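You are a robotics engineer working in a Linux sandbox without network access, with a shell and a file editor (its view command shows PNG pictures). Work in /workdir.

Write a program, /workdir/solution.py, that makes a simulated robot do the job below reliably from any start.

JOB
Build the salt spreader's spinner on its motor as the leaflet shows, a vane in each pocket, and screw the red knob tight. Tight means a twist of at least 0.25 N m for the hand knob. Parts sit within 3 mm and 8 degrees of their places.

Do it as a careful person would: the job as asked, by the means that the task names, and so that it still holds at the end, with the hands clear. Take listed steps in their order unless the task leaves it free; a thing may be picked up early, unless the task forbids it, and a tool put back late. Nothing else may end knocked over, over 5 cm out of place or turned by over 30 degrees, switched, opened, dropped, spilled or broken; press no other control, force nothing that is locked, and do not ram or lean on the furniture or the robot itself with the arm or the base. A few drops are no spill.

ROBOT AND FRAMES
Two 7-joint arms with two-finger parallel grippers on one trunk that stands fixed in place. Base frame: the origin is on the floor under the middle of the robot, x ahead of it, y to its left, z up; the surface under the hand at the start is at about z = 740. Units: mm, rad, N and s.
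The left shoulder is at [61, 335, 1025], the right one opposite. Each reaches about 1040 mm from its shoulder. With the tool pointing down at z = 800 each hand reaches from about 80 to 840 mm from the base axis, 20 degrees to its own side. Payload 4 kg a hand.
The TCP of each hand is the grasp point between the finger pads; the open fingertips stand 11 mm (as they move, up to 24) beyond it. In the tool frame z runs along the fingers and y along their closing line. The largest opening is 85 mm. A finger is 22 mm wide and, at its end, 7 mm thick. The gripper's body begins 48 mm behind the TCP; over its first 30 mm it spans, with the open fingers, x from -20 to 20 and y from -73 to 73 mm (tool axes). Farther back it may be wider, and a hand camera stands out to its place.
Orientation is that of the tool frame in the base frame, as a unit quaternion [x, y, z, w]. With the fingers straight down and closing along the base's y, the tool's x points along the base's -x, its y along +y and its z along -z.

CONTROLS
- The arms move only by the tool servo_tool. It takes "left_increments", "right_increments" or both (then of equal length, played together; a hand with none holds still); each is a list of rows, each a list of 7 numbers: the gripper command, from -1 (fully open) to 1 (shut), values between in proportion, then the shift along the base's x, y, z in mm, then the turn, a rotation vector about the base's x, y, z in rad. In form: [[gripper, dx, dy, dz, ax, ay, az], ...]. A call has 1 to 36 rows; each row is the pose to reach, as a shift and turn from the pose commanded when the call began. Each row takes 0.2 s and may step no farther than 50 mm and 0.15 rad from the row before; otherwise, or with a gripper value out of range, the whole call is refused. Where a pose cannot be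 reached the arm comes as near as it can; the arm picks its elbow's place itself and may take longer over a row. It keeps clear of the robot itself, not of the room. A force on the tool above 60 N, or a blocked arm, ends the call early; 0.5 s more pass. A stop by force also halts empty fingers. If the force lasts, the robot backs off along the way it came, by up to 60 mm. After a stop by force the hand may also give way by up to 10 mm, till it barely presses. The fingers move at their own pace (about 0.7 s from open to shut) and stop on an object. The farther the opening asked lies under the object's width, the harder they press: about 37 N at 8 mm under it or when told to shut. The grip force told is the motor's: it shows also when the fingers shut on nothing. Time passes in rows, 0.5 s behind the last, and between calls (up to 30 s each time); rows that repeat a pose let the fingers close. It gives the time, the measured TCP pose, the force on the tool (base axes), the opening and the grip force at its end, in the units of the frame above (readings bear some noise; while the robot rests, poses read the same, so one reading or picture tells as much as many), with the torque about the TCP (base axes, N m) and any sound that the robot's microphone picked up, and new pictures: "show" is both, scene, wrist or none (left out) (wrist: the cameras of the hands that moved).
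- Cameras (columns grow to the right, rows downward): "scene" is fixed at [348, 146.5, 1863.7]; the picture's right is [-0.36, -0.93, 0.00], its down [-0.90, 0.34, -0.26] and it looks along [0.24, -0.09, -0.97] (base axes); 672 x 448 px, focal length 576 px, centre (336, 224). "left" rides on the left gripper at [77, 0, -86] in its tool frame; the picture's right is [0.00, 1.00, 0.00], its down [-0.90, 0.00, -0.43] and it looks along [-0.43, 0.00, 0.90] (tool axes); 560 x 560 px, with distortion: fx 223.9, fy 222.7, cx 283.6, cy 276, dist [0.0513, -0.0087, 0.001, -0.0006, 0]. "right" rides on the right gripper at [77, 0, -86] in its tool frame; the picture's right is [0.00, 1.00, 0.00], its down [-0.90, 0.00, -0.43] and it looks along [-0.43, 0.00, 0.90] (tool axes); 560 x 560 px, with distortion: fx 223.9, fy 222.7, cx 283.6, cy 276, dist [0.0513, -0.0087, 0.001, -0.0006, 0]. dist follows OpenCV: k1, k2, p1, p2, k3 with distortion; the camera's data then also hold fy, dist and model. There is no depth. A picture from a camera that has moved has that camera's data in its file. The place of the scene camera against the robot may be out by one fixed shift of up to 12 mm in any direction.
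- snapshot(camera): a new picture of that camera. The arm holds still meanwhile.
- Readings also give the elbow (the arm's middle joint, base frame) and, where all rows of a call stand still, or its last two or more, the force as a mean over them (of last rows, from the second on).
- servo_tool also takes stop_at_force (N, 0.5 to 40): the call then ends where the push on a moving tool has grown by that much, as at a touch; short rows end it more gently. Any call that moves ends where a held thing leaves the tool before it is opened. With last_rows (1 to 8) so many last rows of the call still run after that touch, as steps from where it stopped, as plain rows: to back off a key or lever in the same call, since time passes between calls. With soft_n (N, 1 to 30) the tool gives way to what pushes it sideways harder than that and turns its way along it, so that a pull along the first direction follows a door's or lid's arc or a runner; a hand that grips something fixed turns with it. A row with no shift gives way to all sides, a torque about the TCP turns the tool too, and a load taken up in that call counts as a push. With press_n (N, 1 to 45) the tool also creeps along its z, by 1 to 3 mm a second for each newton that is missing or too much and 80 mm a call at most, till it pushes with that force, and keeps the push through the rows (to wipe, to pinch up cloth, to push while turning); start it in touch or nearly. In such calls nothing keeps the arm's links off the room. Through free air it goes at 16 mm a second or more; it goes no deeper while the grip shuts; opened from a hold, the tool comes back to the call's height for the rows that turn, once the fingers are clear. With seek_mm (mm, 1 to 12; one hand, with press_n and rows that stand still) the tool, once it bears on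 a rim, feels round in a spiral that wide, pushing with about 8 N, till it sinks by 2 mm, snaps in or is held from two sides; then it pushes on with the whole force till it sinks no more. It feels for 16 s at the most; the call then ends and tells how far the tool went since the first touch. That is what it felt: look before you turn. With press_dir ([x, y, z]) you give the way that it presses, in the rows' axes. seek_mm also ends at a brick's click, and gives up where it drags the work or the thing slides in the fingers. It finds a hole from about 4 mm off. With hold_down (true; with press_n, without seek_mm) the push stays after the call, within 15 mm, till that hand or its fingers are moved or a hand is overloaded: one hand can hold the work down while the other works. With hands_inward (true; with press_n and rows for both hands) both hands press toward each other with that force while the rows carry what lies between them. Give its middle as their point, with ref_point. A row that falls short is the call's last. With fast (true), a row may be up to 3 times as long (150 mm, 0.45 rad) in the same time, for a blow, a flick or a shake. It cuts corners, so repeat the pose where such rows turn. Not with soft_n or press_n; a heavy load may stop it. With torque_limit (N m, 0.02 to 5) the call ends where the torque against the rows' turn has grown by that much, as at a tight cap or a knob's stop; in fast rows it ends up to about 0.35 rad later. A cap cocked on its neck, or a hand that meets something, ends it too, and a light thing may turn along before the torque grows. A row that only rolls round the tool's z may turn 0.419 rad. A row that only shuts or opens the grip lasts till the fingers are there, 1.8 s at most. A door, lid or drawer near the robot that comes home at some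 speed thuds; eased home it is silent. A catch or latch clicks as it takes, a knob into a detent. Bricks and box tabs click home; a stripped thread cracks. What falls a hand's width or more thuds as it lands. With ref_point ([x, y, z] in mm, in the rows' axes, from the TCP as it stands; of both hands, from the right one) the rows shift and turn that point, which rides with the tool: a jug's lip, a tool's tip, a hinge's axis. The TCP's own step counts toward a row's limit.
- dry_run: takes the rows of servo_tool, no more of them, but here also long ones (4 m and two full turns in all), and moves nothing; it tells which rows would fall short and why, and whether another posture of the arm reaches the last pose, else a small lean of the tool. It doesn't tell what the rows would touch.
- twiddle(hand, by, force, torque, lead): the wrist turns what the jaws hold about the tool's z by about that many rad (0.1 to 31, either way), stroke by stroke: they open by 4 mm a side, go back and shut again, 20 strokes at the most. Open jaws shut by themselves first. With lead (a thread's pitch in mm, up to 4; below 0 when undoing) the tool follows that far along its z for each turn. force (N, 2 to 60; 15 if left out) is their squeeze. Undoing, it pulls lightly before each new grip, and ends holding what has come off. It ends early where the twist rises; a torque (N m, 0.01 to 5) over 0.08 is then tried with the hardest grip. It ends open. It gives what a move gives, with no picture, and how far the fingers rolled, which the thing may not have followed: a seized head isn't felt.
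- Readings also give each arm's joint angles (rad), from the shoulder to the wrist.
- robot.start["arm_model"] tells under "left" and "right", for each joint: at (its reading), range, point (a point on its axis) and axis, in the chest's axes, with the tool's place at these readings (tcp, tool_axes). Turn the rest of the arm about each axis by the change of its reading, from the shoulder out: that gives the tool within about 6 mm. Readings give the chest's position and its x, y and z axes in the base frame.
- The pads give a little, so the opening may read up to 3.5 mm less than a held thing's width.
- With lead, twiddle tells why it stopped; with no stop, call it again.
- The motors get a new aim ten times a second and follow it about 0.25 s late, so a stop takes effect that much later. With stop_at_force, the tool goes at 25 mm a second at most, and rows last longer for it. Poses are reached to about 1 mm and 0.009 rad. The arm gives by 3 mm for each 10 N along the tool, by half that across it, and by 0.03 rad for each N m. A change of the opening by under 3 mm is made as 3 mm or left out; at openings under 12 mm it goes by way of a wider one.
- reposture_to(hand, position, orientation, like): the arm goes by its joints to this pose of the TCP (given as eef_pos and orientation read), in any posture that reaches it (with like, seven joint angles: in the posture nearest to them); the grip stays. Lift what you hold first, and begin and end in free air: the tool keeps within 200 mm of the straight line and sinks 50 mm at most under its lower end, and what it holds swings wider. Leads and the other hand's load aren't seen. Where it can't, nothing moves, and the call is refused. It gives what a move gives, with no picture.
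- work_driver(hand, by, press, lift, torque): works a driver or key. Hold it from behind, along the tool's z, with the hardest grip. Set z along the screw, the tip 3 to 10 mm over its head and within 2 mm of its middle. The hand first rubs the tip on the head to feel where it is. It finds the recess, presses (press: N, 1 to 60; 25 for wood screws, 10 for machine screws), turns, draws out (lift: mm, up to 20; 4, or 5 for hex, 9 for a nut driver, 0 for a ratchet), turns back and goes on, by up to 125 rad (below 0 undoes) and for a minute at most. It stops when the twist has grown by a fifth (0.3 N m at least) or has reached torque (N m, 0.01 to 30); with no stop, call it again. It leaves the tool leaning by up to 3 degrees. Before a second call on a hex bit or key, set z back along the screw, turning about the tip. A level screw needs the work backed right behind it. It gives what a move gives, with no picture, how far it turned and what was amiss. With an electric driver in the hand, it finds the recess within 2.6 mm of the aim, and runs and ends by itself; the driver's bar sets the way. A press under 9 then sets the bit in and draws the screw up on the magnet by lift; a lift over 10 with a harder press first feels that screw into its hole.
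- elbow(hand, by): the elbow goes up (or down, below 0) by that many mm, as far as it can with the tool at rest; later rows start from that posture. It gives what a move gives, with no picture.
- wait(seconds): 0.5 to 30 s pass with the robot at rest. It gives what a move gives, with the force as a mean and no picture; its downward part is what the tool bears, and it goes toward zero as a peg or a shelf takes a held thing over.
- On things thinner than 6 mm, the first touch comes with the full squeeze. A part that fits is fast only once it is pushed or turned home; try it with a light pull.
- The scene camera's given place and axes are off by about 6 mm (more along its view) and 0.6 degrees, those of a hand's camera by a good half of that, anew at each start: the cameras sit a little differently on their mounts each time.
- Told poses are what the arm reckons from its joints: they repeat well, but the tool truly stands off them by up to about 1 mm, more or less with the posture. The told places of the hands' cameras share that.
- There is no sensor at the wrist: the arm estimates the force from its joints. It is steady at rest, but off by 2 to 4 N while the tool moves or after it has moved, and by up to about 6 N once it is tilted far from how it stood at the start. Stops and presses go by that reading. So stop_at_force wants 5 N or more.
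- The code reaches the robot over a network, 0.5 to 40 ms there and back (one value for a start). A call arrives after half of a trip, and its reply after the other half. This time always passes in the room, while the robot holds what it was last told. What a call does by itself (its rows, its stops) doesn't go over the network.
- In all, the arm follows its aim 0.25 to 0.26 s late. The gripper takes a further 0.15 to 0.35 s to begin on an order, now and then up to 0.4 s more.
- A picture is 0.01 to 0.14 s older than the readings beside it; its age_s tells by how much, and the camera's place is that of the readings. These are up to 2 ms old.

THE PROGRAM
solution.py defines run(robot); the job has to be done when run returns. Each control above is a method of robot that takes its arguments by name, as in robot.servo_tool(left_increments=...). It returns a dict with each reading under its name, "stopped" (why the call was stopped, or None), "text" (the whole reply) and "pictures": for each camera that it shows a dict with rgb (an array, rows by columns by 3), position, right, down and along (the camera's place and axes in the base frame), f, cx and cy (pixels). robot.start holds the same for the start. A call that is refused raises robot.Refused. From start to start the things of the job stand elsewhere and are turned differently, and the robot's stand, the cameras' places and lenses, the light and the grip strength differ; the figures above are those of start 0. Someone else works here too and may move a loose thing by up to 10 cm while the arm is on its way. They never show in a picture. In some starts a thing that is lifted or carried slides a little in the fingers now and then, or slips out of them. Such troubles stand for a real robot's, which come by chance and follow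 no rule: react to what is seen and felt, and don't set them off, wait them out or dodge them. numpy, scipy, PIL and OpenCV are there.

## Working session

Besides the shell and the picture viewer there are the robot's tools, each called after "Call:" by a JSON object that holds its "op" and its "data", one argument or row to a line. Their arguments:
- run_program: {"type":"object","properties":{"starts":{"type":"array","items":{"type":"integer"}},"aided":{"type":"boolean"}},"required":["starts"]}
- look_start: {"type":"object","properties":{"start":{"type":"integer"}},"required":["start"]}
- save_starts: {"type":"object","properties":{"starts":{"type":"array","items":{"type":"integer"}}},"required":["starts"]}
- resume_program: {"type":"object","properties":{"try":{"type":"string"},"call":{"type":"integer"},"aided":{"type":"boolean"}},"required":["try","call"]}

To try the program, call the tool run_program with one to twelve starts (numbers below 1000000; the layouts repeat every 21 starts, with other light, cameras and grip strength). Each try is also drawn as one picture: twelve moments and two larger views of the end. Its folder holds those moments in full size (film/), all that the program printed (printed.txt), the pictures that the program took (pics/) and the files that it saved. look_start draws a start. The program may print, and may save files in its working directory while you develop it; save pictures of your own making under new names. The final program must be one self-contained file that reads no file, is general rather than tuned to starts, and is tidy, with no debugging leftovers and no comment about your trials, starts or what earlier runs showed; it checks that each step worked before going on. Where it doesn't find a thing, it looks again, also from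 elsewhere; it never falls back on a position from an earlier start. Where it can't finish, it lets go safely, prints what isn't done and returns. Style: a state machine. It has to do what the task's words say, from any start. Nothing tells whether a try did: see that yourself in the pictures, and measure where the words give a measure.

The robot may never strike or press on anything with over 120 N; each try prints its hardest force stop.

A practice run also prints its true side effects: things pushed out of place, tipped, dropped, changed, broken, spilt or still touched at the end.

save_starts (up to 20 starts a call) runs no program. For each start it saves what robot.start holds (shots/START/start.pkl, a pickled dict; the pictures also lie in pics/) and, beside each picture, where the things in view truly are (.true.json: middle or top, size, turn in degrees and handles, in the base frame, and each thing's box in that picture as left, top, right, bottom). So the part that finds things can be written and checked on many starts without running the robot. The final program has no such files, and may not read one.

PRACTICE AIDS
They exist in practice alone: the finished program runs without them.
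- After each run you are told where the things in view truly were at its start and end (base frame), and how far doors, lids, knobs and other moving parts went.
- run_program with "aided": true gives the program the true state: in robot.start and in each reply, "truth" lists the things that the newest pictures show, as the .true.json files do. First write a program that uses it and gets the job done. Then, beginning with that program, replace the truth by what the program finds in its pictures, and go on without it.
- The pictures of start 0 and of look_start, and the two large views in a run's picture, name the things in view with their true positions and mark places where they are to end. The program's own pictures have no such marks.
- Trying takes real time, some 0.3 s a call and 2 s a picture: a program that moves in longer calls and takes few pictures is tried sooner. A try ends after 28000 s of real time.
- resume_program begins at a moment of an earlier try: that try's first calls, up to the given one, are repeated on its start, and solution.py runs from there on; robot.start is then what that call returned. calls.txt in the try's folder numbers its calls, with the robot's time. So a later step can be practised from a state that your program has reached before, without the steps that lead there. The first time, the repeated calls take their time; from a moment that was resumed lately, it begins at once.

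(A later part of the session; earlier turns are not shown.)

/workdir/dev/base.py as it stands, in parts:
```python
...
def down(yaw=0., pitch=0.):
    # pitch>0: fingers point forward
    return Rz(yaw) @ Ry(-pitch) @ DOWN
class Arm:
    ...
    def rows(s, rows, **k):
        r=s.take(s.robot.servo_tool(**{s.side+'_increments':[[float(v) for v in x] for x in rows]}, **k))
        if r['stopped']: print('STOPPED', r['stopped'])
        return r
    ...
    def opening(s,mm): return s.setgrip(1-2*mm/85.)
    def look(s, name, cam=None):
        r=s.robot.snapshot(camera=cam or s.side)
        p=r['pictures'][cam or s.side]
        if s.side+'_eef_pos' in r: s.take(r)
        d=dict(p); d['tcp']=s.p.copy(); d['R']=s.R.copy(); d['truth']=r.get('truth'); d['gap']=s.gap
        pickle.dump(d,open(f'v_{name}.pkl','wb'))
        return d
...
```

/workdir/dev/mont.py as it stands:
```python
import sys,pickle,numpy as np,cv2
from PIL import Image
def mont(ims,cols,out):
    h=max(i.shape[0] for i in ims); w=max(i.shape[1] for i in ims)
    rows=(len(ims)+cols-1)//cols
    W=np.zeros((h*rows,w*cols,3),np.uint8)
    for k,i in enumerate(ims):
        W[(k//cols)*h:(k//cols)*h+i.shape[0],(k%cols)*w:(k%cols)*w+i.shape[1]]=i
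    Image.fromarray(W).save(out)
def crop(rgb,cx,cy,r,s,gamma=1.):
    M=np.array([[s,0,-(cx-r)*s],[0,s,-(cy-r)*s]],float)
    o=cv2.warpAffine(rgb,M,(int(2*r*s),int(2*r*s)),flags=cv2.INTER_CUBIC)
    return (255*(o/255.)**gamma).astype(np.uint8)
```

```bash
cd /workdir; cat > dev/kin.py <<'EOF'
import numpy as np,pickle
from scipy.spatial.transform import Rotation as Rot
def fk(m,q):
    R=np.eye(3); t=np.zeros(3); P=[];A=[]
    for a,p,d in zip(np.array(m['axis']),np.array(m['point']),np.array(q)-m['at']):
        P.append(R@p+t);A.append(R@a)
        Q=Rot.from_rotvec(a/np.linalg.norm(a)*d).as_matrix()
        t=t+R@(p-Q@p); R=R@Q
    return R@m['tcp']+t+[0,0,1025], R@np.array(m['tool_axes']).T, np.array(P)+[0,0,1025],np.array(A)
EOF
python3 -c "
import sys; sys.path.insert(0,'dev')
from kin import *
np.set_printoptions(precision=3,suppress=True,linewidth=150)
d=pickle.load(open('shots/0/start.pkl','rb'))
for h,q in [('right',[3.067, -1.194, 1.642, 1.768, 1.326, 1.312, 2.096]),('left',[0.093, 0.799, -0.318, 0.942, 0.407, 1.014, 2.73]),('left',[-0.611, 0.318, -0.639, 1.702, 0.206, 1.192, 3.061])]:
    p,R,P,A=fk(d['arm_model'][h],q); print(p,Rot.from_matrix(R).as_quat(),P[3])
for s in range(20):
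    d=pickle.load(open(f'shots/{s}/start.pkl','rb'))
    print(s,np.array(d['left_joint angles']),np.array(d['right_joint angles']),d['arm_model']['left']['axis'][0][2],d['arm_model']['right']['axis'][0][2])
for h in ['left','right']:
  p,R,P,A=fk(d['arm_model'][h],np.zeros(7)); print(p,R,P,A)
"
```

```text
[450.684   4.501 843.177] [-0.31   0.947  0.047  0.068] [ 448.773 -346.793 1185.727]
[783.641 195.016 998.191] [0.001 0.975 0.001 0.222] [ 359.43  307.74 1319.84]
[ 450.714  380.01  1000.286] [ 0.     1.     0.002 -0.002] [ 161.066  408.811 1425.829]
0 [ 0.253  0.358 -0.422  1.222  0.145  1.592  2.492] [ 2.072 -0.473  1.278  1.609  0.456  1.669  2.36 ] -1.0 1.0
1 [ 0.024  0.368 -0.674  1.438  0.23   1.414  2.442] [-0.883  0.55  -1.468  1.595  0.548  1.496  2.527] -1.0 1.0
2 [ 0.012  0.353 -0.677  1.4    0.22   1.466  2.459] [-0.517  0.286 -1.145  1.422  0.262  1.595  2.534] -1.0 1.0
3 [ 0.265  0.356 -0.405  1.223  0.138  1.588  2.496] [-0.506  0.269 -1.119  1.358  0.243  1.66   2.564] -1.0 1.0
4 [ 0.003  0.325 -0.637  1.44   0.192  1.438  2.501] [-0.094  0.229 -0.634  1.281  0.136  1.674  2.628] -1.0 1.0
5 [ 0.286  0.143 -0.396  1.4    0.054  1.609  2.464] [-0.346  0.319 -0.983  1.543  0.265  1.422  2.489] -1.0 1.0
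6 [ 0.33   0.394 -0.374  1.236  0.14   1.536  2.459] [ 2.068 -0.468  1.278  1.599  0.45   1.677  2.368] -1.0 1.0
7 [ 0.126  0.258 -0.41   1.393  0.101  1.511  2.611] [-0.637  0.49  -1.23   1.464  0.463  1.506  2.559] -1.0 1.0
8 [ 0.201  0.353 -0.463  1.342  0.155  1.484  2.489] [-0.517  0.305 -1.169  1.436  0.279  1.581  2.51 ] -1.0 1.0
9 [ 0.119  0.26  -0.436  1.271  0.108  1.634  2.608] [-0.723  0.569 -1.391  1.515  0.56   1.522  2.473] -1.0 1.0
10 [ 0.122  0.278 -0.461  1.276  0.122  1.616  2.581] [-0.77   0.531 -1.421  1.452  0.524  1.595  2.529] -1.0 1.0
11 [-0.141  0.454 -0.675  1.351  0.281  1.431  2.618] [-0.648  0.59  -1.37   1.473  0.576  1.543  2.438] -1.0 1.0
12 [ 0.197  0.365 -0.471  1.398  0.168  1.417  2.473] [-0.511  0.534 -1.192  1.398  0.489  1.531  2.492] -1.0 1.0
13 [ 0.562  0.115 -0.051  1.382  0.005  1.644  2.527] [-0.752  0.59  -1.478  1.468  0.588  1.604  2.456] -1.0 1.0
14 [ 0.01   0.234 -0.524  1.278  0.117  1.658  2.63 ] [-0.243  0.468 -0.803  1.388  0.333  1.426  2.588] -1.0 1.0
15 [ 0.309  0.391 -0.389  1.271  0.145  1.51   2.463] [-0.789  0.529 -1.436  1.449  0.524  1.607  2.536] -1.0 1.0
16 [ 0.298  0.363 -0.375  1.169  0.131  1.63   2.498] [-0.688  0.592 -1.422  1.466  0.586  1.574  2.44 ] -1.0 1.0
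17 [ 0.635  0.187 -0.042  1.299  0.007  1.658  2.466] [-0.342  0.337 -1.035  1.443  0.288  1.522  2.459] -1.0 1.0
18 [-0.232  0.497 -0.848  1.344  0.368  1.463  2.545] [-0.738  0.529 -1.396  1.436  0.52   1.595  2.524] -1.0 1.0
19 [ 0.672  0.202 -0.017  1.316  0.003  1.621  2.456] [-0.337  0.309 -0.995  1.421  0.258  1.548  2.499] -1.0 1.0
[  60.024  328.721 2069.628] [[-1. -0. -0.]
 [ 0. -1.  0.]
 [-0.  0.  1.]] [[  60.     330.     896.6  ]
 [  59.973  335.341 1025.   ]
 [  60.007  341.79  1235.412]
 [  60.026  335.37  1445.798]
 [  60.051  328.967 1654.199]
 [  60.043  328.864 1760.128]
 [  60.056  328.677 1927.628]] [[ 0.  0. -1.]
 [-0.  1.  0.]
 [ 0. -0.  1.]
 [ 0.  1. -0.]
 [ 0.  0.  1.]
 [ 0.  1.  0.]
 [-0.  0.  1.]]
[  59.966 -328.578 2069.625] [[-1. -0. -0.]
 [ 0. -1.  0.]
 [-0.  0.  1.]] [[  60.    -330.     896.6  ]
 [  59.984 -335.408 1025.   ]
 [  59.983 -341.719 1235.393]
 [  59.957 -335.364 1445.756]
 [  59.948 -328.985 1654.157]
 [  59.992 -328.827 1760.125]
 [  59.969 -328.619 1927.525]] [[ 0.  0.  1.]
 [-0.  1.  0.]
 [ 0.  0. -1.]
 [-0.  1. -0.]
 [ 0. -0. -1.]
 [-0.  1. -0.]
 [ 0. -0. -1.]]
```

```bash
cd /workdir; cat > dev/cam.py <<'EOF'
import numpy as np, cv2, pickle
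from scipy.spatial.transform import Rotation as Rot
class View:
    def __init__(s,p,mount=None):
        s.p=p; s.rgb=p['rgb']; s.set(mount)
        s.fx=p['f']; s.fy=p.get('fy',p['f']); s.c=np.array([p['cx'],p['cy']]); s.k=np.array(p.get('dist',np.zeros(5)))
    def set(s,mount):
        p=s.p
        A=np.array([p['right'],p['down'],p['along']]).T
        s.R=A; s.eye=np.array(p['position'],float)
        if mount is not None:
            s.eye=s.eye+A@mount[:3]; s.R=A@Rot.from_rotvec(mount[3:6]).as_matrix()
    def project(s,P):
        q=(np.asarray(P,float)-s.eye)@s.R
        x=q[...,0]/q[...,2]; y=q[...,1]/q[...,2]; r=x*x+y*y; k1,k2,p1,p2,k3=s.k
        g=1+r*(k1+r*(k2+r*k3))
        return np.stack([s.fx*(x*g+2*p1*x*y+p2*(r+2*x*x)),s.fy*(y*g+p1*(r+2*y*y)+2*p2*x*y)],-1)+s.c
    def ray(s,uv):
        K=np.array([[s.fx,0,s.c[0]],[0,s.fy,s.c[1]],[0,0,1]])
        n=cv2.undistortPointsIter(np.array(uv,float).reshape(-1,1,2),K,s.k,None,None,(3,30,1e-9)).reshape(-1,2)
        return np.c_[n,np.ones(len(n))]@s.R.T
    def at(s,uv,z):
        d=s.ray(uv); return s.eye+d*((z-s.eye[2])/d[:,2])[:,None]
    def plan(s,x0,x1,y0,y1,z,res):
        X,Y=np.meshgrid(np.arange(x1,x0,-res),np.arange(y1,y0,-res),indexing='ij')
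        uv=s.project(np.stack([X,Y,np.full_like(X,z,dtype=float)],-1)).astype(np.float32)
        return cv2.remap(s.rgb,uv[...,0],uv[...,1],cv2.INTER_CUBIC)
EOF
python3 -c "
import sys; sys.path.insert(0,'dev')
from cam import *; from mont import *
ims=[]
for s in range(20):
    d=pickle.load(open(f'shots/{s}/start.pkl','rb'))
    v=View(d['pictures']['left']); im=v.plan(550,800,-80,120,743,0.8).copy()
    for x in (600,650,700): cv2.line(im,(0,int((800-x)/.8)),(250,int((800-x)/.8)),(255,255,0),1)
    for y in (-50,0,50): cv2.line(im,(int((120-y)/.8),0),(int((120-y)/.8),400),(255,255,0),1)
    cv2.putText(im,str(s),(5,20),0,.7,(255,0,0),2)
    ims.append(im)
    def nz(a):
        g=a[...,1].astype(np.float32); r=g-cv2.GaussianBlur(g,(0,0),1.5); return round(float(np.median(np.abs(r[100:250])))*1.48,2), int(np.median(a[150:250,:,1]))
    print(s,nz(d['pictures']['left']['rgb']),nz(d['pictures']['right']['rgb']),end=' | ')
mont(ims,7,'/tmp/a.png')
"
```

```text
0 (1.05, 145) (2.2, 129) | 1 (1.19, 145) (0.83, 161) | 2 (1.41, 156) (1.6, 170) | 3 (1.76, 168) (2.29, 178) | 4 (0.89, 180) (0.98, 178) | 5 (2.1, 193) (1.97, 186) | 6 (1.24, 172) (1.72, 143) | 7 (2.31, 134) (1.66, 150) | 8 (0.78, 146) (1.01, 136) | 9 (0.93, 148) (0.93, 140) | 10 (2.25, 145) (1.39, 146) | 11 (1.07, 135) (1.67, 151) | 12 (0.75, 123) (1.07, 142) | 13 (1.52, 173) (0.84, 150) | 14 (0.76, 145) (0.98, 156) | 15 (0.87, 167) (0.73, 179) | 16 (1.4, 179) (1.59, 163) | 17 (2.15, 163) (1.12, 143) | 18 (1.36, 150) (1.63, 153) | 19 (1.25, 205) (1.02, 180) | 
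```

View /tmp/a.png

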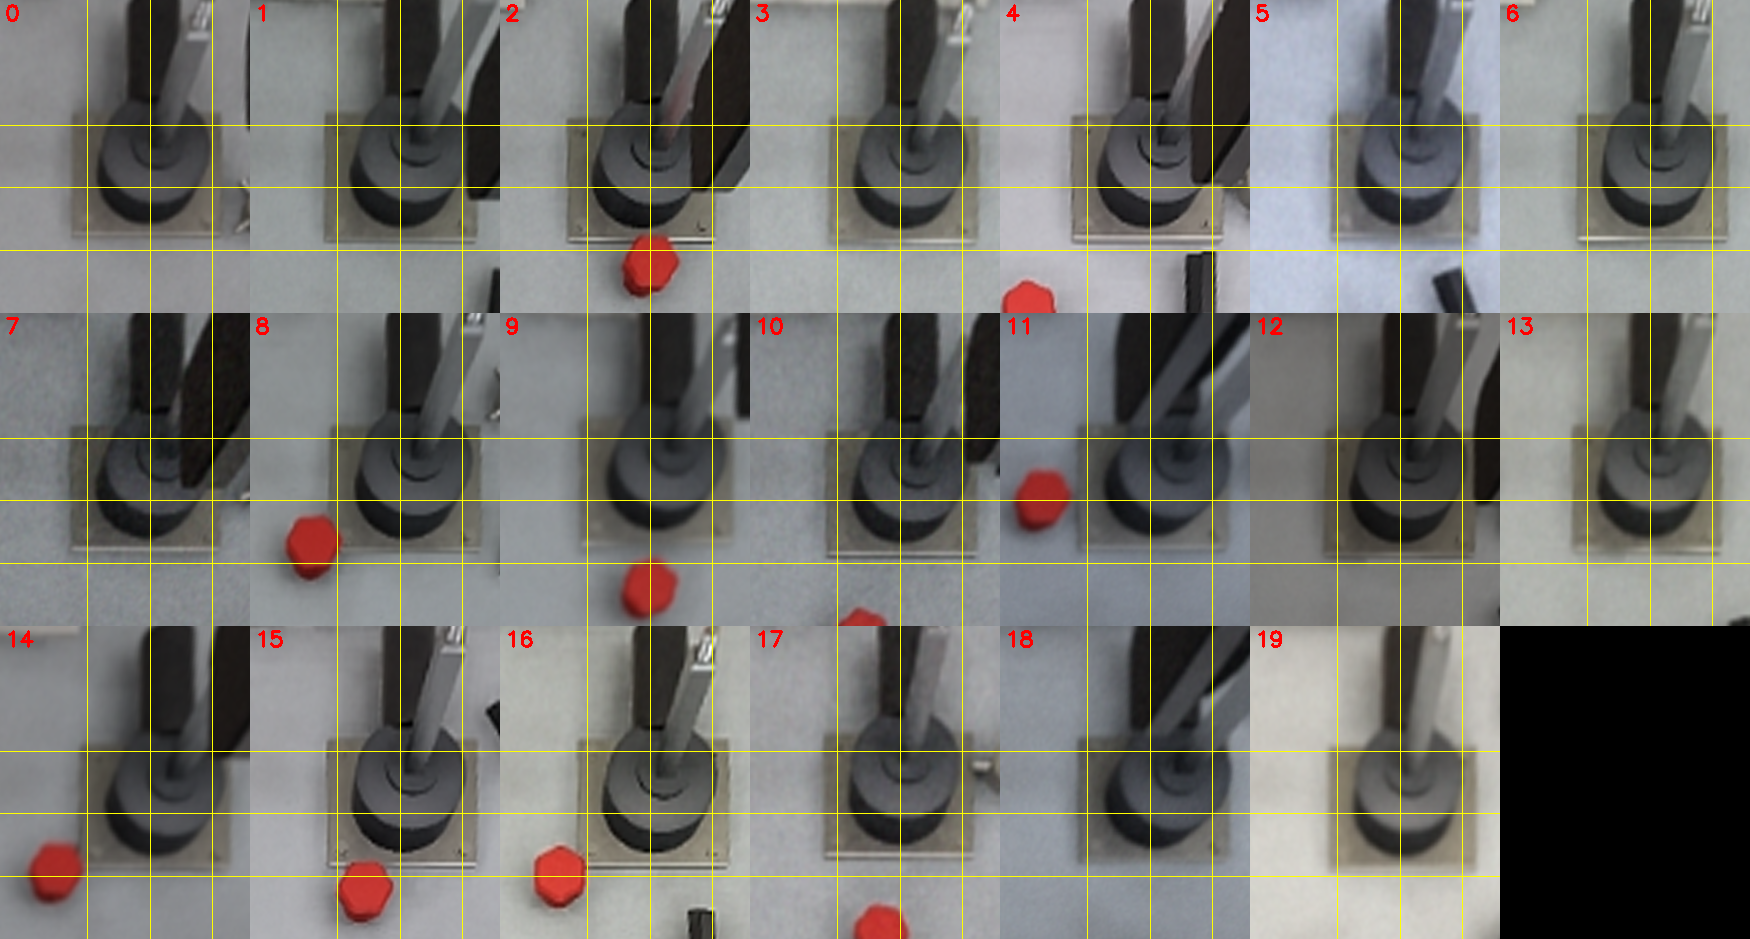

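```bash
cd /workdir; cat >> dev/base.py <<'EOF'
def find(tr,name):
    return [t for t in tr if name in t['name']]
def reach(side,p,R):
    sh=np.array([60,333. if side=='left' else -333.,1025]); return np.linalg.norm(np.array(p)-R[:,2]*309.5-sh)
def aimpose(target,dist,yaw,pitch):
    R=down(yaw,pitch); along=R@np.array([-0.43,0,0.903]); cam=np.array(target,float)-along*dist
    return cam-R@np.array([77,0,-86.]),R
def path(a,p,yaw,pitch,**k):
    # interpolate yaw and pitch
    y0,p0=getattr(a,'yp',(0.,0.))
    d=np.array(p,float)-a.p
    if reach(a.side,p,down(yaw,pitch))>725: print('skip far',p,yaw,pitch); return False
    n=int(max(1,np.ceil(np.linalg.norm(d)/45),np.ceil(np.hypot(yaw-y0,pitch-p0)/0.135)))
    P=[(a.p+d*i/n,down(y0+(yaw-y0)*i/n,p0+(pitch-p0)*i/n)) for i in range(1,n+1)]
    while P:
        Q,P=P[:18],P[18:]
        Q.append(Q[-1])
        r=a.rows([[a.grip,*(q-a.p),*Rot.from_matrix(R@a.R.T).as_rotvec()] for q,R in Q],**k)
    a.yp=(yaw,pitch)
    e=np.linalg.norm(a.p-p)
    print('path',np.round(p),round(yaw,2),round(pitch,2),'err',np.round(a.p-p,2),np.round(Rot.from_matrix(a.R@down(yaw,pitch).T).as_rotvec(),3),r[a.side+'_joint angles'],a.f, [l for l in r['text'].split('\n') if 'reach' in l])
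    return True
def view(a,name,t,dist,yaw,pitch):
    p,R=aimpose(t,dist,yaw,pitch)
    if path(a,p,yaw,pitch): a.look(name)
EOF
cat dev/base.py > solution.py; cat >> solution.py <<'EOF'
def run(robot):
    tr=robot.start['truth']
    L=Arm(robot,'left'); R=Arm(robot,'right')
    path(L,[430,200,1050],0,0)
    path(R,[580,-60,990],0,0)
    path(L,[400,60,1050],-0.2,0.9)
    for i,y in enumerate([0,-0.8,-1.8,-3.3]):
        path(R,[580,-60,990],y,0); R.look(f'own{i}'); L.look(f'grip{i}')
    path(R,[580,-60,990],-1.8,0)
    for g in (60,40,12,0):
        R.opening(g); print(R.gap); L.look(f'gripg{g}')
    path(R,[580,-60,990],-0.2,0)
    L.look('gripc')
    path(L,[400,200,1050],0,0)
    path(R,[400,-300,950],0,0)
    for g in (0,12,30,42,58,85):
        R.opening(g); print(R.gap); R.look(f'fing{g}')
    M=[660,0,850]
    k=0
    for yaw,pitch,dist in [(-0.3,0.1,220),(-0.3,0.5,200),(0.3,0.5,200),(0.3,0.15,220),(1.0,0.1,220),(1.0,0.4,220),(1.6,0.0,220),(2.3,-0.35,200),(2.8,-0.45,200)]:
        view(L,f'motor{k}',M,dist,yaw,pitch); k+=1
    path(L,[550,100,1000],1.,0)
    D=find(tr,'disc')[0]['centre']
    for i,(yaw,pitch,dist) in enumerate([(0,0,200),(0,0,150),(0.8,0.3,190),(1.6,-0.1,170),(3,-0.3,170),(0.3,0.5,190)]):
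        view(L,f'disc{i}',D,dist,yaw,pitch)
    path(L,[450,100,900],0,0)
    D=find(tr,'knob')[0]['centre']
    for i,(yaw,pitch,dist) in enumerate([(0,0,180),(0,0.5,190),(0.8,0.4,190),(-0.3,-0.2,200)]):
        view(L,f'knob{i}',D,dist,yaw,pitch)
    path(L,[400,300,1000],0,0)
    for n in ['seal','hub','cone','vane','washer','agit']:
        D=sorted([t['centre'] for t in find(tr,n)])[0]
        for i,(yaw,pitch,dist) in enumerate([(-0.2,0,165),(-0.2,0.5,190),(-1.2,0.3,190),(-2,0,180),(-3.,-0.4,160)]):
            view(R,f'{n}{i}',D,dist,yaw,pitch)
        path(R,R.p*[1,1,0]+[-30,0,900],-1.,0)
EOF
```

```text
(no output)
```

Call:
{"op": "run_program", "data": {
  "starts": [15],
  "aided": true
}}

```text
start 15: the program ran to its end; ended at 168 s after 137 calls; force stops 0; side effects: none; picture: runs/004_start15/film.png
truly, at the start (base frame, mm): shaft seal middle [593.0, -165.0, 745.0], turned -91.0 degrees; drive hub middle [465.0, -138.0, 750.0], turned -66.0 degrees; spinner disc middle [581.0, 289.0, 752.0], turned -59.0 degrees; spinner vane middle [709.0, -92.0, 754.0], turned 31.0 degrees; spinner vane middle [684.0, -184.0, 754.0], turned 4.0 degrees; spinner vane middle [567.0, -225.0, 754.0], turned 28.0 degrees; spinner vane middle [768.0, -359.0, 754.0], turned -19.0 degrees; clamp cone middle [448.0, -251.0, 757.0], turned -120.0 degrees; salt agitator middle [773.0, -163.0, 749.0], turned -94.0 degrees; thrust washer middle [672.0, -340.0, 744.0], turned -102.0 degrees; hand knob middle [580.0, 32.0, 755.0], turned -88.0 degrees
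truly, at the end (base frame, mm): shaft seal middle [593.0, -165.0, 745.0], turned -91.0 degrees; drive hub middle [465.0, -138.0, 750.0], turned -66.0 degrees; spinner disc middle [581.0, 289.0, 752.0], turned -59.0 degrees; spinner vane middle [709.0, -92.0, 754.0], turned 31.0 degrees; spinner vane middle [684.0, -184.0, 754.0], turned 4.0 degrees; spinner vane middle [567.0, -225.0, 754.0], turned 28.0 degrees; spinner vane middle [768.0, -359.0, 754.0], turned -19.0 degrees; clamp cone middle [448.0, -251.0, 757.0], turned -120.0 degrees; salt agitator middle [773.0, -163.0, 749.0], turned -94.0 degrees; thrust washer middle [672.0, -340.0, 744.0], turned -102.0 degrees; hand knob middle [580.0, 32.0, 755.0], turned -88.0 degrees; leaflet middle [896.0, 135.0, 873.0], turned -86.0 degrees
0.001  0.003] [-0.672, 0.661, -1.337, 2.053, 0.757, 1.056, 1.105] [0.1 1.5 0.1] []
path [ 573. -226.  817.] -0.2 0 err [-0.23  0.1  -0.7 ] [ 0.001  0.006 -0.002] [-0.377, 1.122, -1.206, 1.506, 1.073, 1.278, 1.969] [ 0.4  1.2 -0.2] []
path [ 523. -216.  827.] -0.2 0.5 err [-0.05 -0.07  1.06] [ 0.002 -0.004 -0.002] [-0.215, 0.78, -0.937, 2.149, 1.67, 0.881, 1.059] [ 0.1  0.3 -1.3] []
path [ 556. -197.  834.] -1.2 0.3 err [-0.41  0.05 -0.76] [-0.008  0.002  0.004] [-0.031, 0.913, -0.857, 1.56, 1.021, 1.239, 0.796] [ 0.6  0.3 -1.2] []
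path [ 567. -225.  831.] -2 0 err [0.43 0.04 0.36] [ 0.005 -0.004 -0.001] [-0.267, 0.897, -0.852, 1.534, 0.738, 1.049, 0.37] [ 0.2  1.5 -1. ] []
path [ 537. -229.  805.] -3.0 -0.4 err [0.32 0.38 0.73] [ 0.     0.001 -0.003] [0.218, 0.59, -0.016, 2.11, 0.763, 0.063, -0.841] [-0.8  0.9 -1.3] []
path [ 507. -229.  900.] -1.0 0 err [ 0.2  0.  -0.4] [0.    0.    0.003] [-0.452, 0.855, -1.216, 1.663, 0.845, 1.244, 1.194] [ 2.1  0.  -0.9] []
path [ 678. -341.  807.] -0.2 0 err [-0.83 -0.3  -0.79] [-0.002 -0.002  0.002] [-0.447, 1.262, -1.222, 1.105, 1.138, 1.417, 2.374] [-0.1  1.7  0.1] []
path [ 628. -331.  817.] -0.2 0.5 err [ 0.45 -0.57  0.96] [ 0.001  0.    -0.005] [-0.578, 0.99, -1.066, 1.901, 1.696, 0.894, 1.548] [-0.8  0.2 -1.3] []
path [ 661. -312.  824.] -1.2 0.3 err [ 0.09  1.15 -1.36] [0.004 0.001 0.002] [-0.262, 1.093, -0.983, 1.292, 1.189, 1.34, 1.101] [-0.5  1.4 -1.5] []
path [ 672. -340.  821.] -2 0 err [-0.27 -0.96  0.46] [-0.001 -0.003 -0.006] [-0.408, 1.136, -1.002, 1.124, 0.916, 1.307, 0.641] [ 0.1  0.1 -1.1] []
path [ 642. -344.  795.] -3.0 -0.4 err [0.52 0.98 0.93] [-0.003  0.004  0.005] [-0.405, 0.817, -0.531, 1.77, 0.927, 0.36, -0.59] [ 0.1  1.3 -1.9] []
path [ 612. -343.  900.] -1.0 0 err [-0.9  0.  -0.4] [0.001 0.002 0.001] [-0.555, 1.031, -1.239, 1.304, 0.958, 1.436, 1.531] [ 0.2  1.4 -1.1] []
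skip far [ 778.9294028  -164.20194945  811.995     ] -0.2 0
path [ 729. -154.  822.] -0.2 0.5 err [0.35 0.33 0.06] [ 0.    -0.002 -0.004] [-0.112, 1.148, -1.054, 1.375, 1.559, 1.091, 1.665] [ 0.2  0.1 -0.3] []
skip far [ 762.20980298 -135.24597722  829.3591984 ] -1.2 0.3
skip far [ 773.16645873 -162.63628103  825.54      ] -2 0
path [ 743. -167.  800.] -3.0 -0.4 err [ 0.02  1.68 -0.37] [0.    0.002 0.008] [-0.094, 1.056, -0.726, 1.293, 1.042, 0.745, -0.782] [ 0.3  1.4 -1.7] []
path [ 713. -166.  900.] -1.0 0 err [ 0.8 -1.9  0.1] [ 0.005  0.004 -0.003] [0.009, 1.201, -1.124, 0.606, 0.997, 1.642, 1.588] [ 0.3  1.8 -0.1] []
```

```bash
cd /workdir; head -42 runs/004_start15/printed.txt | cut -c1-210; python3 -c "
import sys; sys.path.insert(0,'dev')
from mont import *
L=lambda n: pickle.load(open(f'runs/004_start15/v_{n}.pkl','rb'))['rgb']
mont([crop(L(n),283,290,150,1.6,0.55)[::-1,::-1] for n in ['grip0','grip1','grip2','grip3','gripg40','gripg0']]+[crop(L(n),283,400,150,1.6,0.55) for n in ['fing0','fing42']],4,'/tmp/a.png')
"
```

```text
path [ 430  200 1050] 0 0 err [-0.4 -0.1 -0.2] [ 0.     0.002 -0.002] [0.049, 0.23, -0.363, 1.599, 0.084, 1.328, 2.721] [0.  1.3 1.4] []
path [580 -60 990] 0 0 err [ 0.3  0.2 -0.9] [ 0.    -0.002 -0.002] [0.087, 0.915, -1.072, 0.977, 0.771, 1.597, 2.236] [ 0.5  0.5 -0.9] []
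path [ 400   60 1050] -0.2 0.9 err [ 0.5 -0.3 -0.2] [-0.003  0.002  0.003] [0.433, 0.042, -0.714, 2.241, 1.321, 0.74, 1.206] [-3.   2.3 -1.2] []
path [580 -60 990] 0 0 err [0.1 0.5 1.1] [ 0.     0.    -0.002] [0.089, 0.913, -1.072, 0.974, 0.77, 1.6, 2.238] [0.7 0.1 0.3] []
path [580 -60 990] -0.8 0 err [ 0.2  0.  -0.1] [0.007 0.001 0.005] [0.124, 0.859, -0.904, 0.981, 0.632, 1.541, 1.508] [-0.3  0.7 -0.8] []
path [580 -60 990] -1.8 0 err [-0.1 -0.6 -0.1] [-0.004 -0.001 -0.002] [0.192, 0.805, -0.698, 0.981, 0.487, 1.501, 0.583] [ 1.1  1.8 -0.4] []
path [580 -60 990] -3.3 0 err [-0.6  0.3 -0.8] [0.006 0.004 0.   ] [0.309, 0.742, -0.379, 0.995, 0.248, 1.443, -0.784] [-0.1  1.3 -0.7] []
path [580 -60 990] -1.8 0 err [0.3 0.2 0.6] [ 0.004 -0.005 -0.003] [0.19, 0.799, -0.696, 0.988, 0.48, 1.491, 0.581] [ 0.4  1.5 -0.9] []
60.5
40.5
12.4
0.0
path [580 -60 990] -0.2 0 err [ 0.1 -0.2 -0.5] [-0.004  0.     0.004] [0.098, 0.902, -1.033, 0.974, 0.742, 1.59, 2.058] [ 0.7  0.1 -0.5] []
path [ 400  200 1050] 0 0 err [0.1 0.7 0.1] [-0.002 -0.002 -0.002] [0.098, 0.157, -0.307, 1.682, 0.047, 1.307, 2.73] [0.  1.7 0.4] []
path [ 400 -300  950] 0 0 err [-0.7 -0.4  0.4] [-0.002 -0.002  0.   ] [-0.871, 0.59, -1.417, 1.951, 0.641, 1.173, 2.344] [ 0.1  0.3 -0.7] []
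0.0
11.9
30.0
42.1
58.1
84.8
path [633.   8. 960.] -0.3 0.1 err [-0.63 -0.1   0.16] [ 0.002 -0.003  0.003] [0.412, 0.86, -0.304, 0.843, 0.269, 1.368, 2.794] [-0.1  1.   0.8] []
path [609.  16. 929.] -0.3 0.5 err [ 0.27  0.06 -0.1 ] [0.002 0.001 0.002] [0.365, 0.609, -0.346, 1.58, 0.649, 0.585, 2.358] [-0.4  1.2  0.5] []
path [609. -16. 929.] 0.3 0.5 err [ 0.07 -0.66  0.2 ] [-0.004  0.001 -0.002] [0.71, 0.733, -0.093, 1.292, 0.62, 0.955, 1.749] [-0.7  1.6  1.4] []
path [627. -10. 959.] 0.3 0.15 err [-0.29  0.52  0.04] [ 0.001 -0.006 -0.002] [0.494, 0.873, -0.274, 0.827, 0.342, 1.379, 2.128] [1.  2.  1.3] []
skip far [644.46128064 -24.20012157 960.34010113] 1.0 0.1
skip far [627.53726297 -50.55771742 946.91296876] 1.0 0.4
skip far [660.51391159 -17.59249541 962.66      ] 1.6 0.0
path [644.  18. 942.] 2.3 -0.35 err [-0.02  0.02 -0.15] [-0.002  0.001  0.   ] [0.41, 0.7, -0.023, 1.243, -0.162, 0.885, 0.499] [-1.5  1.   0.2] []
path [629.  11. 939.] 2.8 -0.45 err [ 0.33 -0.07  0.3 ] [ 0.    -0.007  0.002] [0.714, 0.62, 0.265, 1.463, -0.115, 0.627, -0.113] [-0.6  2.2 -0.1] []
path [ 550  100 1000] 1.0 0 err [-0.3  0.2 -0.2] [ 0.003 -0.001 -0.001] [0.281, 0.611, -0.295, 1.182, 0.175, 1.374, 1.583] [-0.8  1.2 -0.4] []
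path [572. 289. 847.] 0 0 err [ 0.3 -0.4 -0.2] [ 0.006  0.    -0.002] [-0.199, 0.745, -0.473, 1.538, 0.394, 0.956, 2.745] [-0.4  0.2  3. ] []
path [594. 289. 801.] 0 0 err [-0.1   0.3  -0.35] [-0.004  0.    -0.002] [-0.183, 0.852, -0.45, 1.491, 0.426, 0.899, 2.742] [ 0.5 -0.2  2.2] []
path [560. 268. 832.] 0.8 0.3 err [0.05 0.16 0.84] [-0.002 -0.006 -0.001] [0.281, 0.627, -0.002, 1.796, 0.466, 0.621, 1.691] [-1.4  0.6  1.2] []
path [581. 300. 819.] 1.6 -0.1 err [ 0.81 -0.42  0.02] [-0.002  0.007 -0.001] [-0.052, 0.75, -0.084, 1.541, -0.059, 0.855, 1.573] [1.2 2.5 1.6] []
path [558. 292. 815.] 3 -0.3 err [-0.56  0.46  0.16] [-0.002 -0.002  0.004] [0.215, 0.595, 0.223, 1.977, -0.506, 0.316, 0.552] [-1.2 -0.5  0.9] []
path [538. 276. 825.] 0.3 0.5 err [ 0.13 -0.16  0.86] [-0.003 -0.003 -0.001] [0.637, 0.583, 0.489, 2.18, 0.965, 0.0, 1.6] [-0.8  1.7  1.9] []
path [450 100 900] 0 0 err [-0.2  0.  -0.1] [0.002 0.002 0.002] [0.227, 0.543, -0.454, 1.696, 0.279, 0.969, 2.356] [-0.7  0.4  1. ] []
path [580.  32. 832.] 0 0 err [-0.1   0.6  -1.34] [0.002 0.004 0.002] [0.33, 0.923, -0.398, 1.183, 0.354, 1.105, 2.395] [-0.1  0.2  0.5] []
path [535.  32. 828.] 0 0.5 err [ 0.05 -0.5   1.16] [-0.004 -0.001 -0.001] [0.841, 0.663, 0.155, 1.862, 0.782, 0.33, 1.695] [-0.2  2.9  0.5] []
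path [554.   5. 832.] 0.8 0.4 err [ 0.43  0.41 -0.28] [ 0.007  0.003 -0.   ] [0.852, 0.876, 0.127, 1.299, 0.363, 1.009, 1.372] [ 0.8 -0.2  1.2] []
path [590.  29. 850.] -0.3 -0.2 err [-0.33 -0.45 -0.2 ] [-0.001  0.005 -0.   ] [0.372, 1.089, -0.393, 0.759, 0.283, 1.532, 2.806] [0.5 0.9 0.8] []
```

View /tmp/a.png

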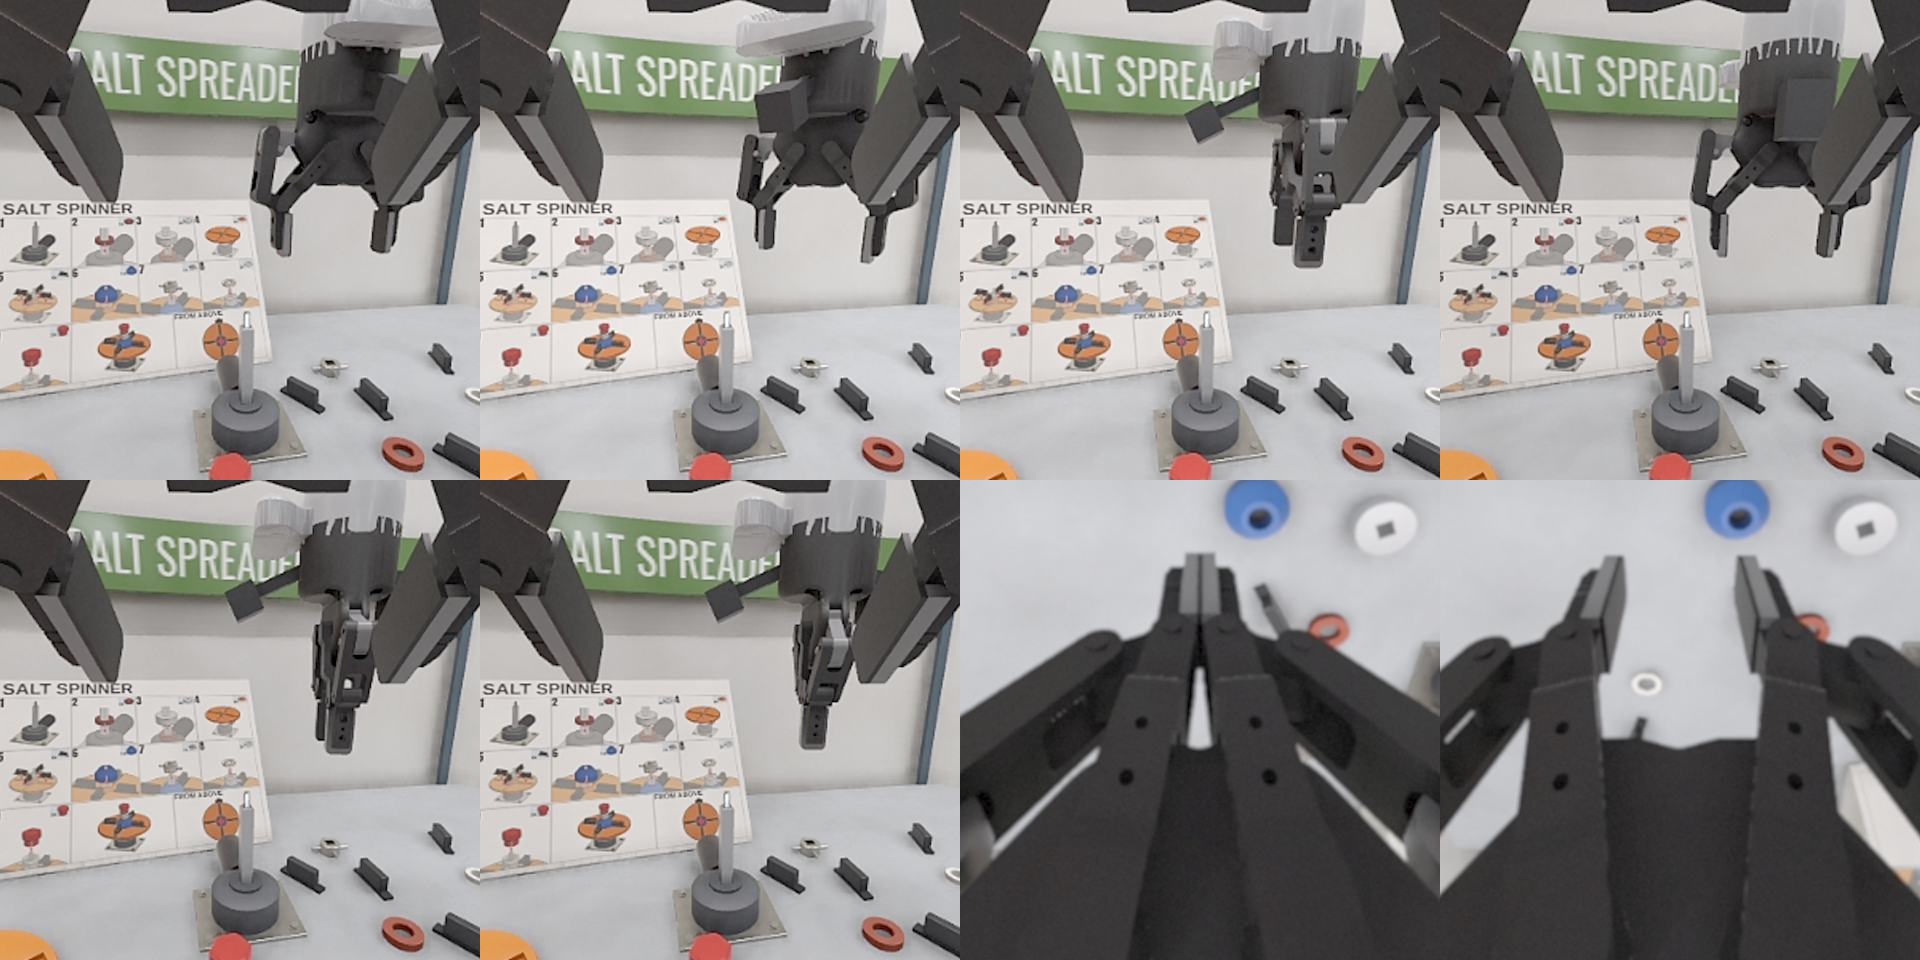

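```bash
cd /workdir; python3 -c "
import sys; sys.path.insert(0,'dev')
from mont import *
L=lambda n: pickle.load(open(f'runs/004_start15/v_{n}.pkl','rb'))['rgb']
mont([crop(L(n),283,276,55,3.5,0.7)[::-1,::-1] for n in ['vane1','vane2','vane3','vane4','agit1','knob0','knob1','knob2','knob3','cone1']]+[crop(L(n),283,290,55,3.5,0.8)[::-1,::-1] for n in ['motor0','motor2','motor7','motor8','disc5']],5,'/tmp/a.png')
"
```

```text
(no output)
```

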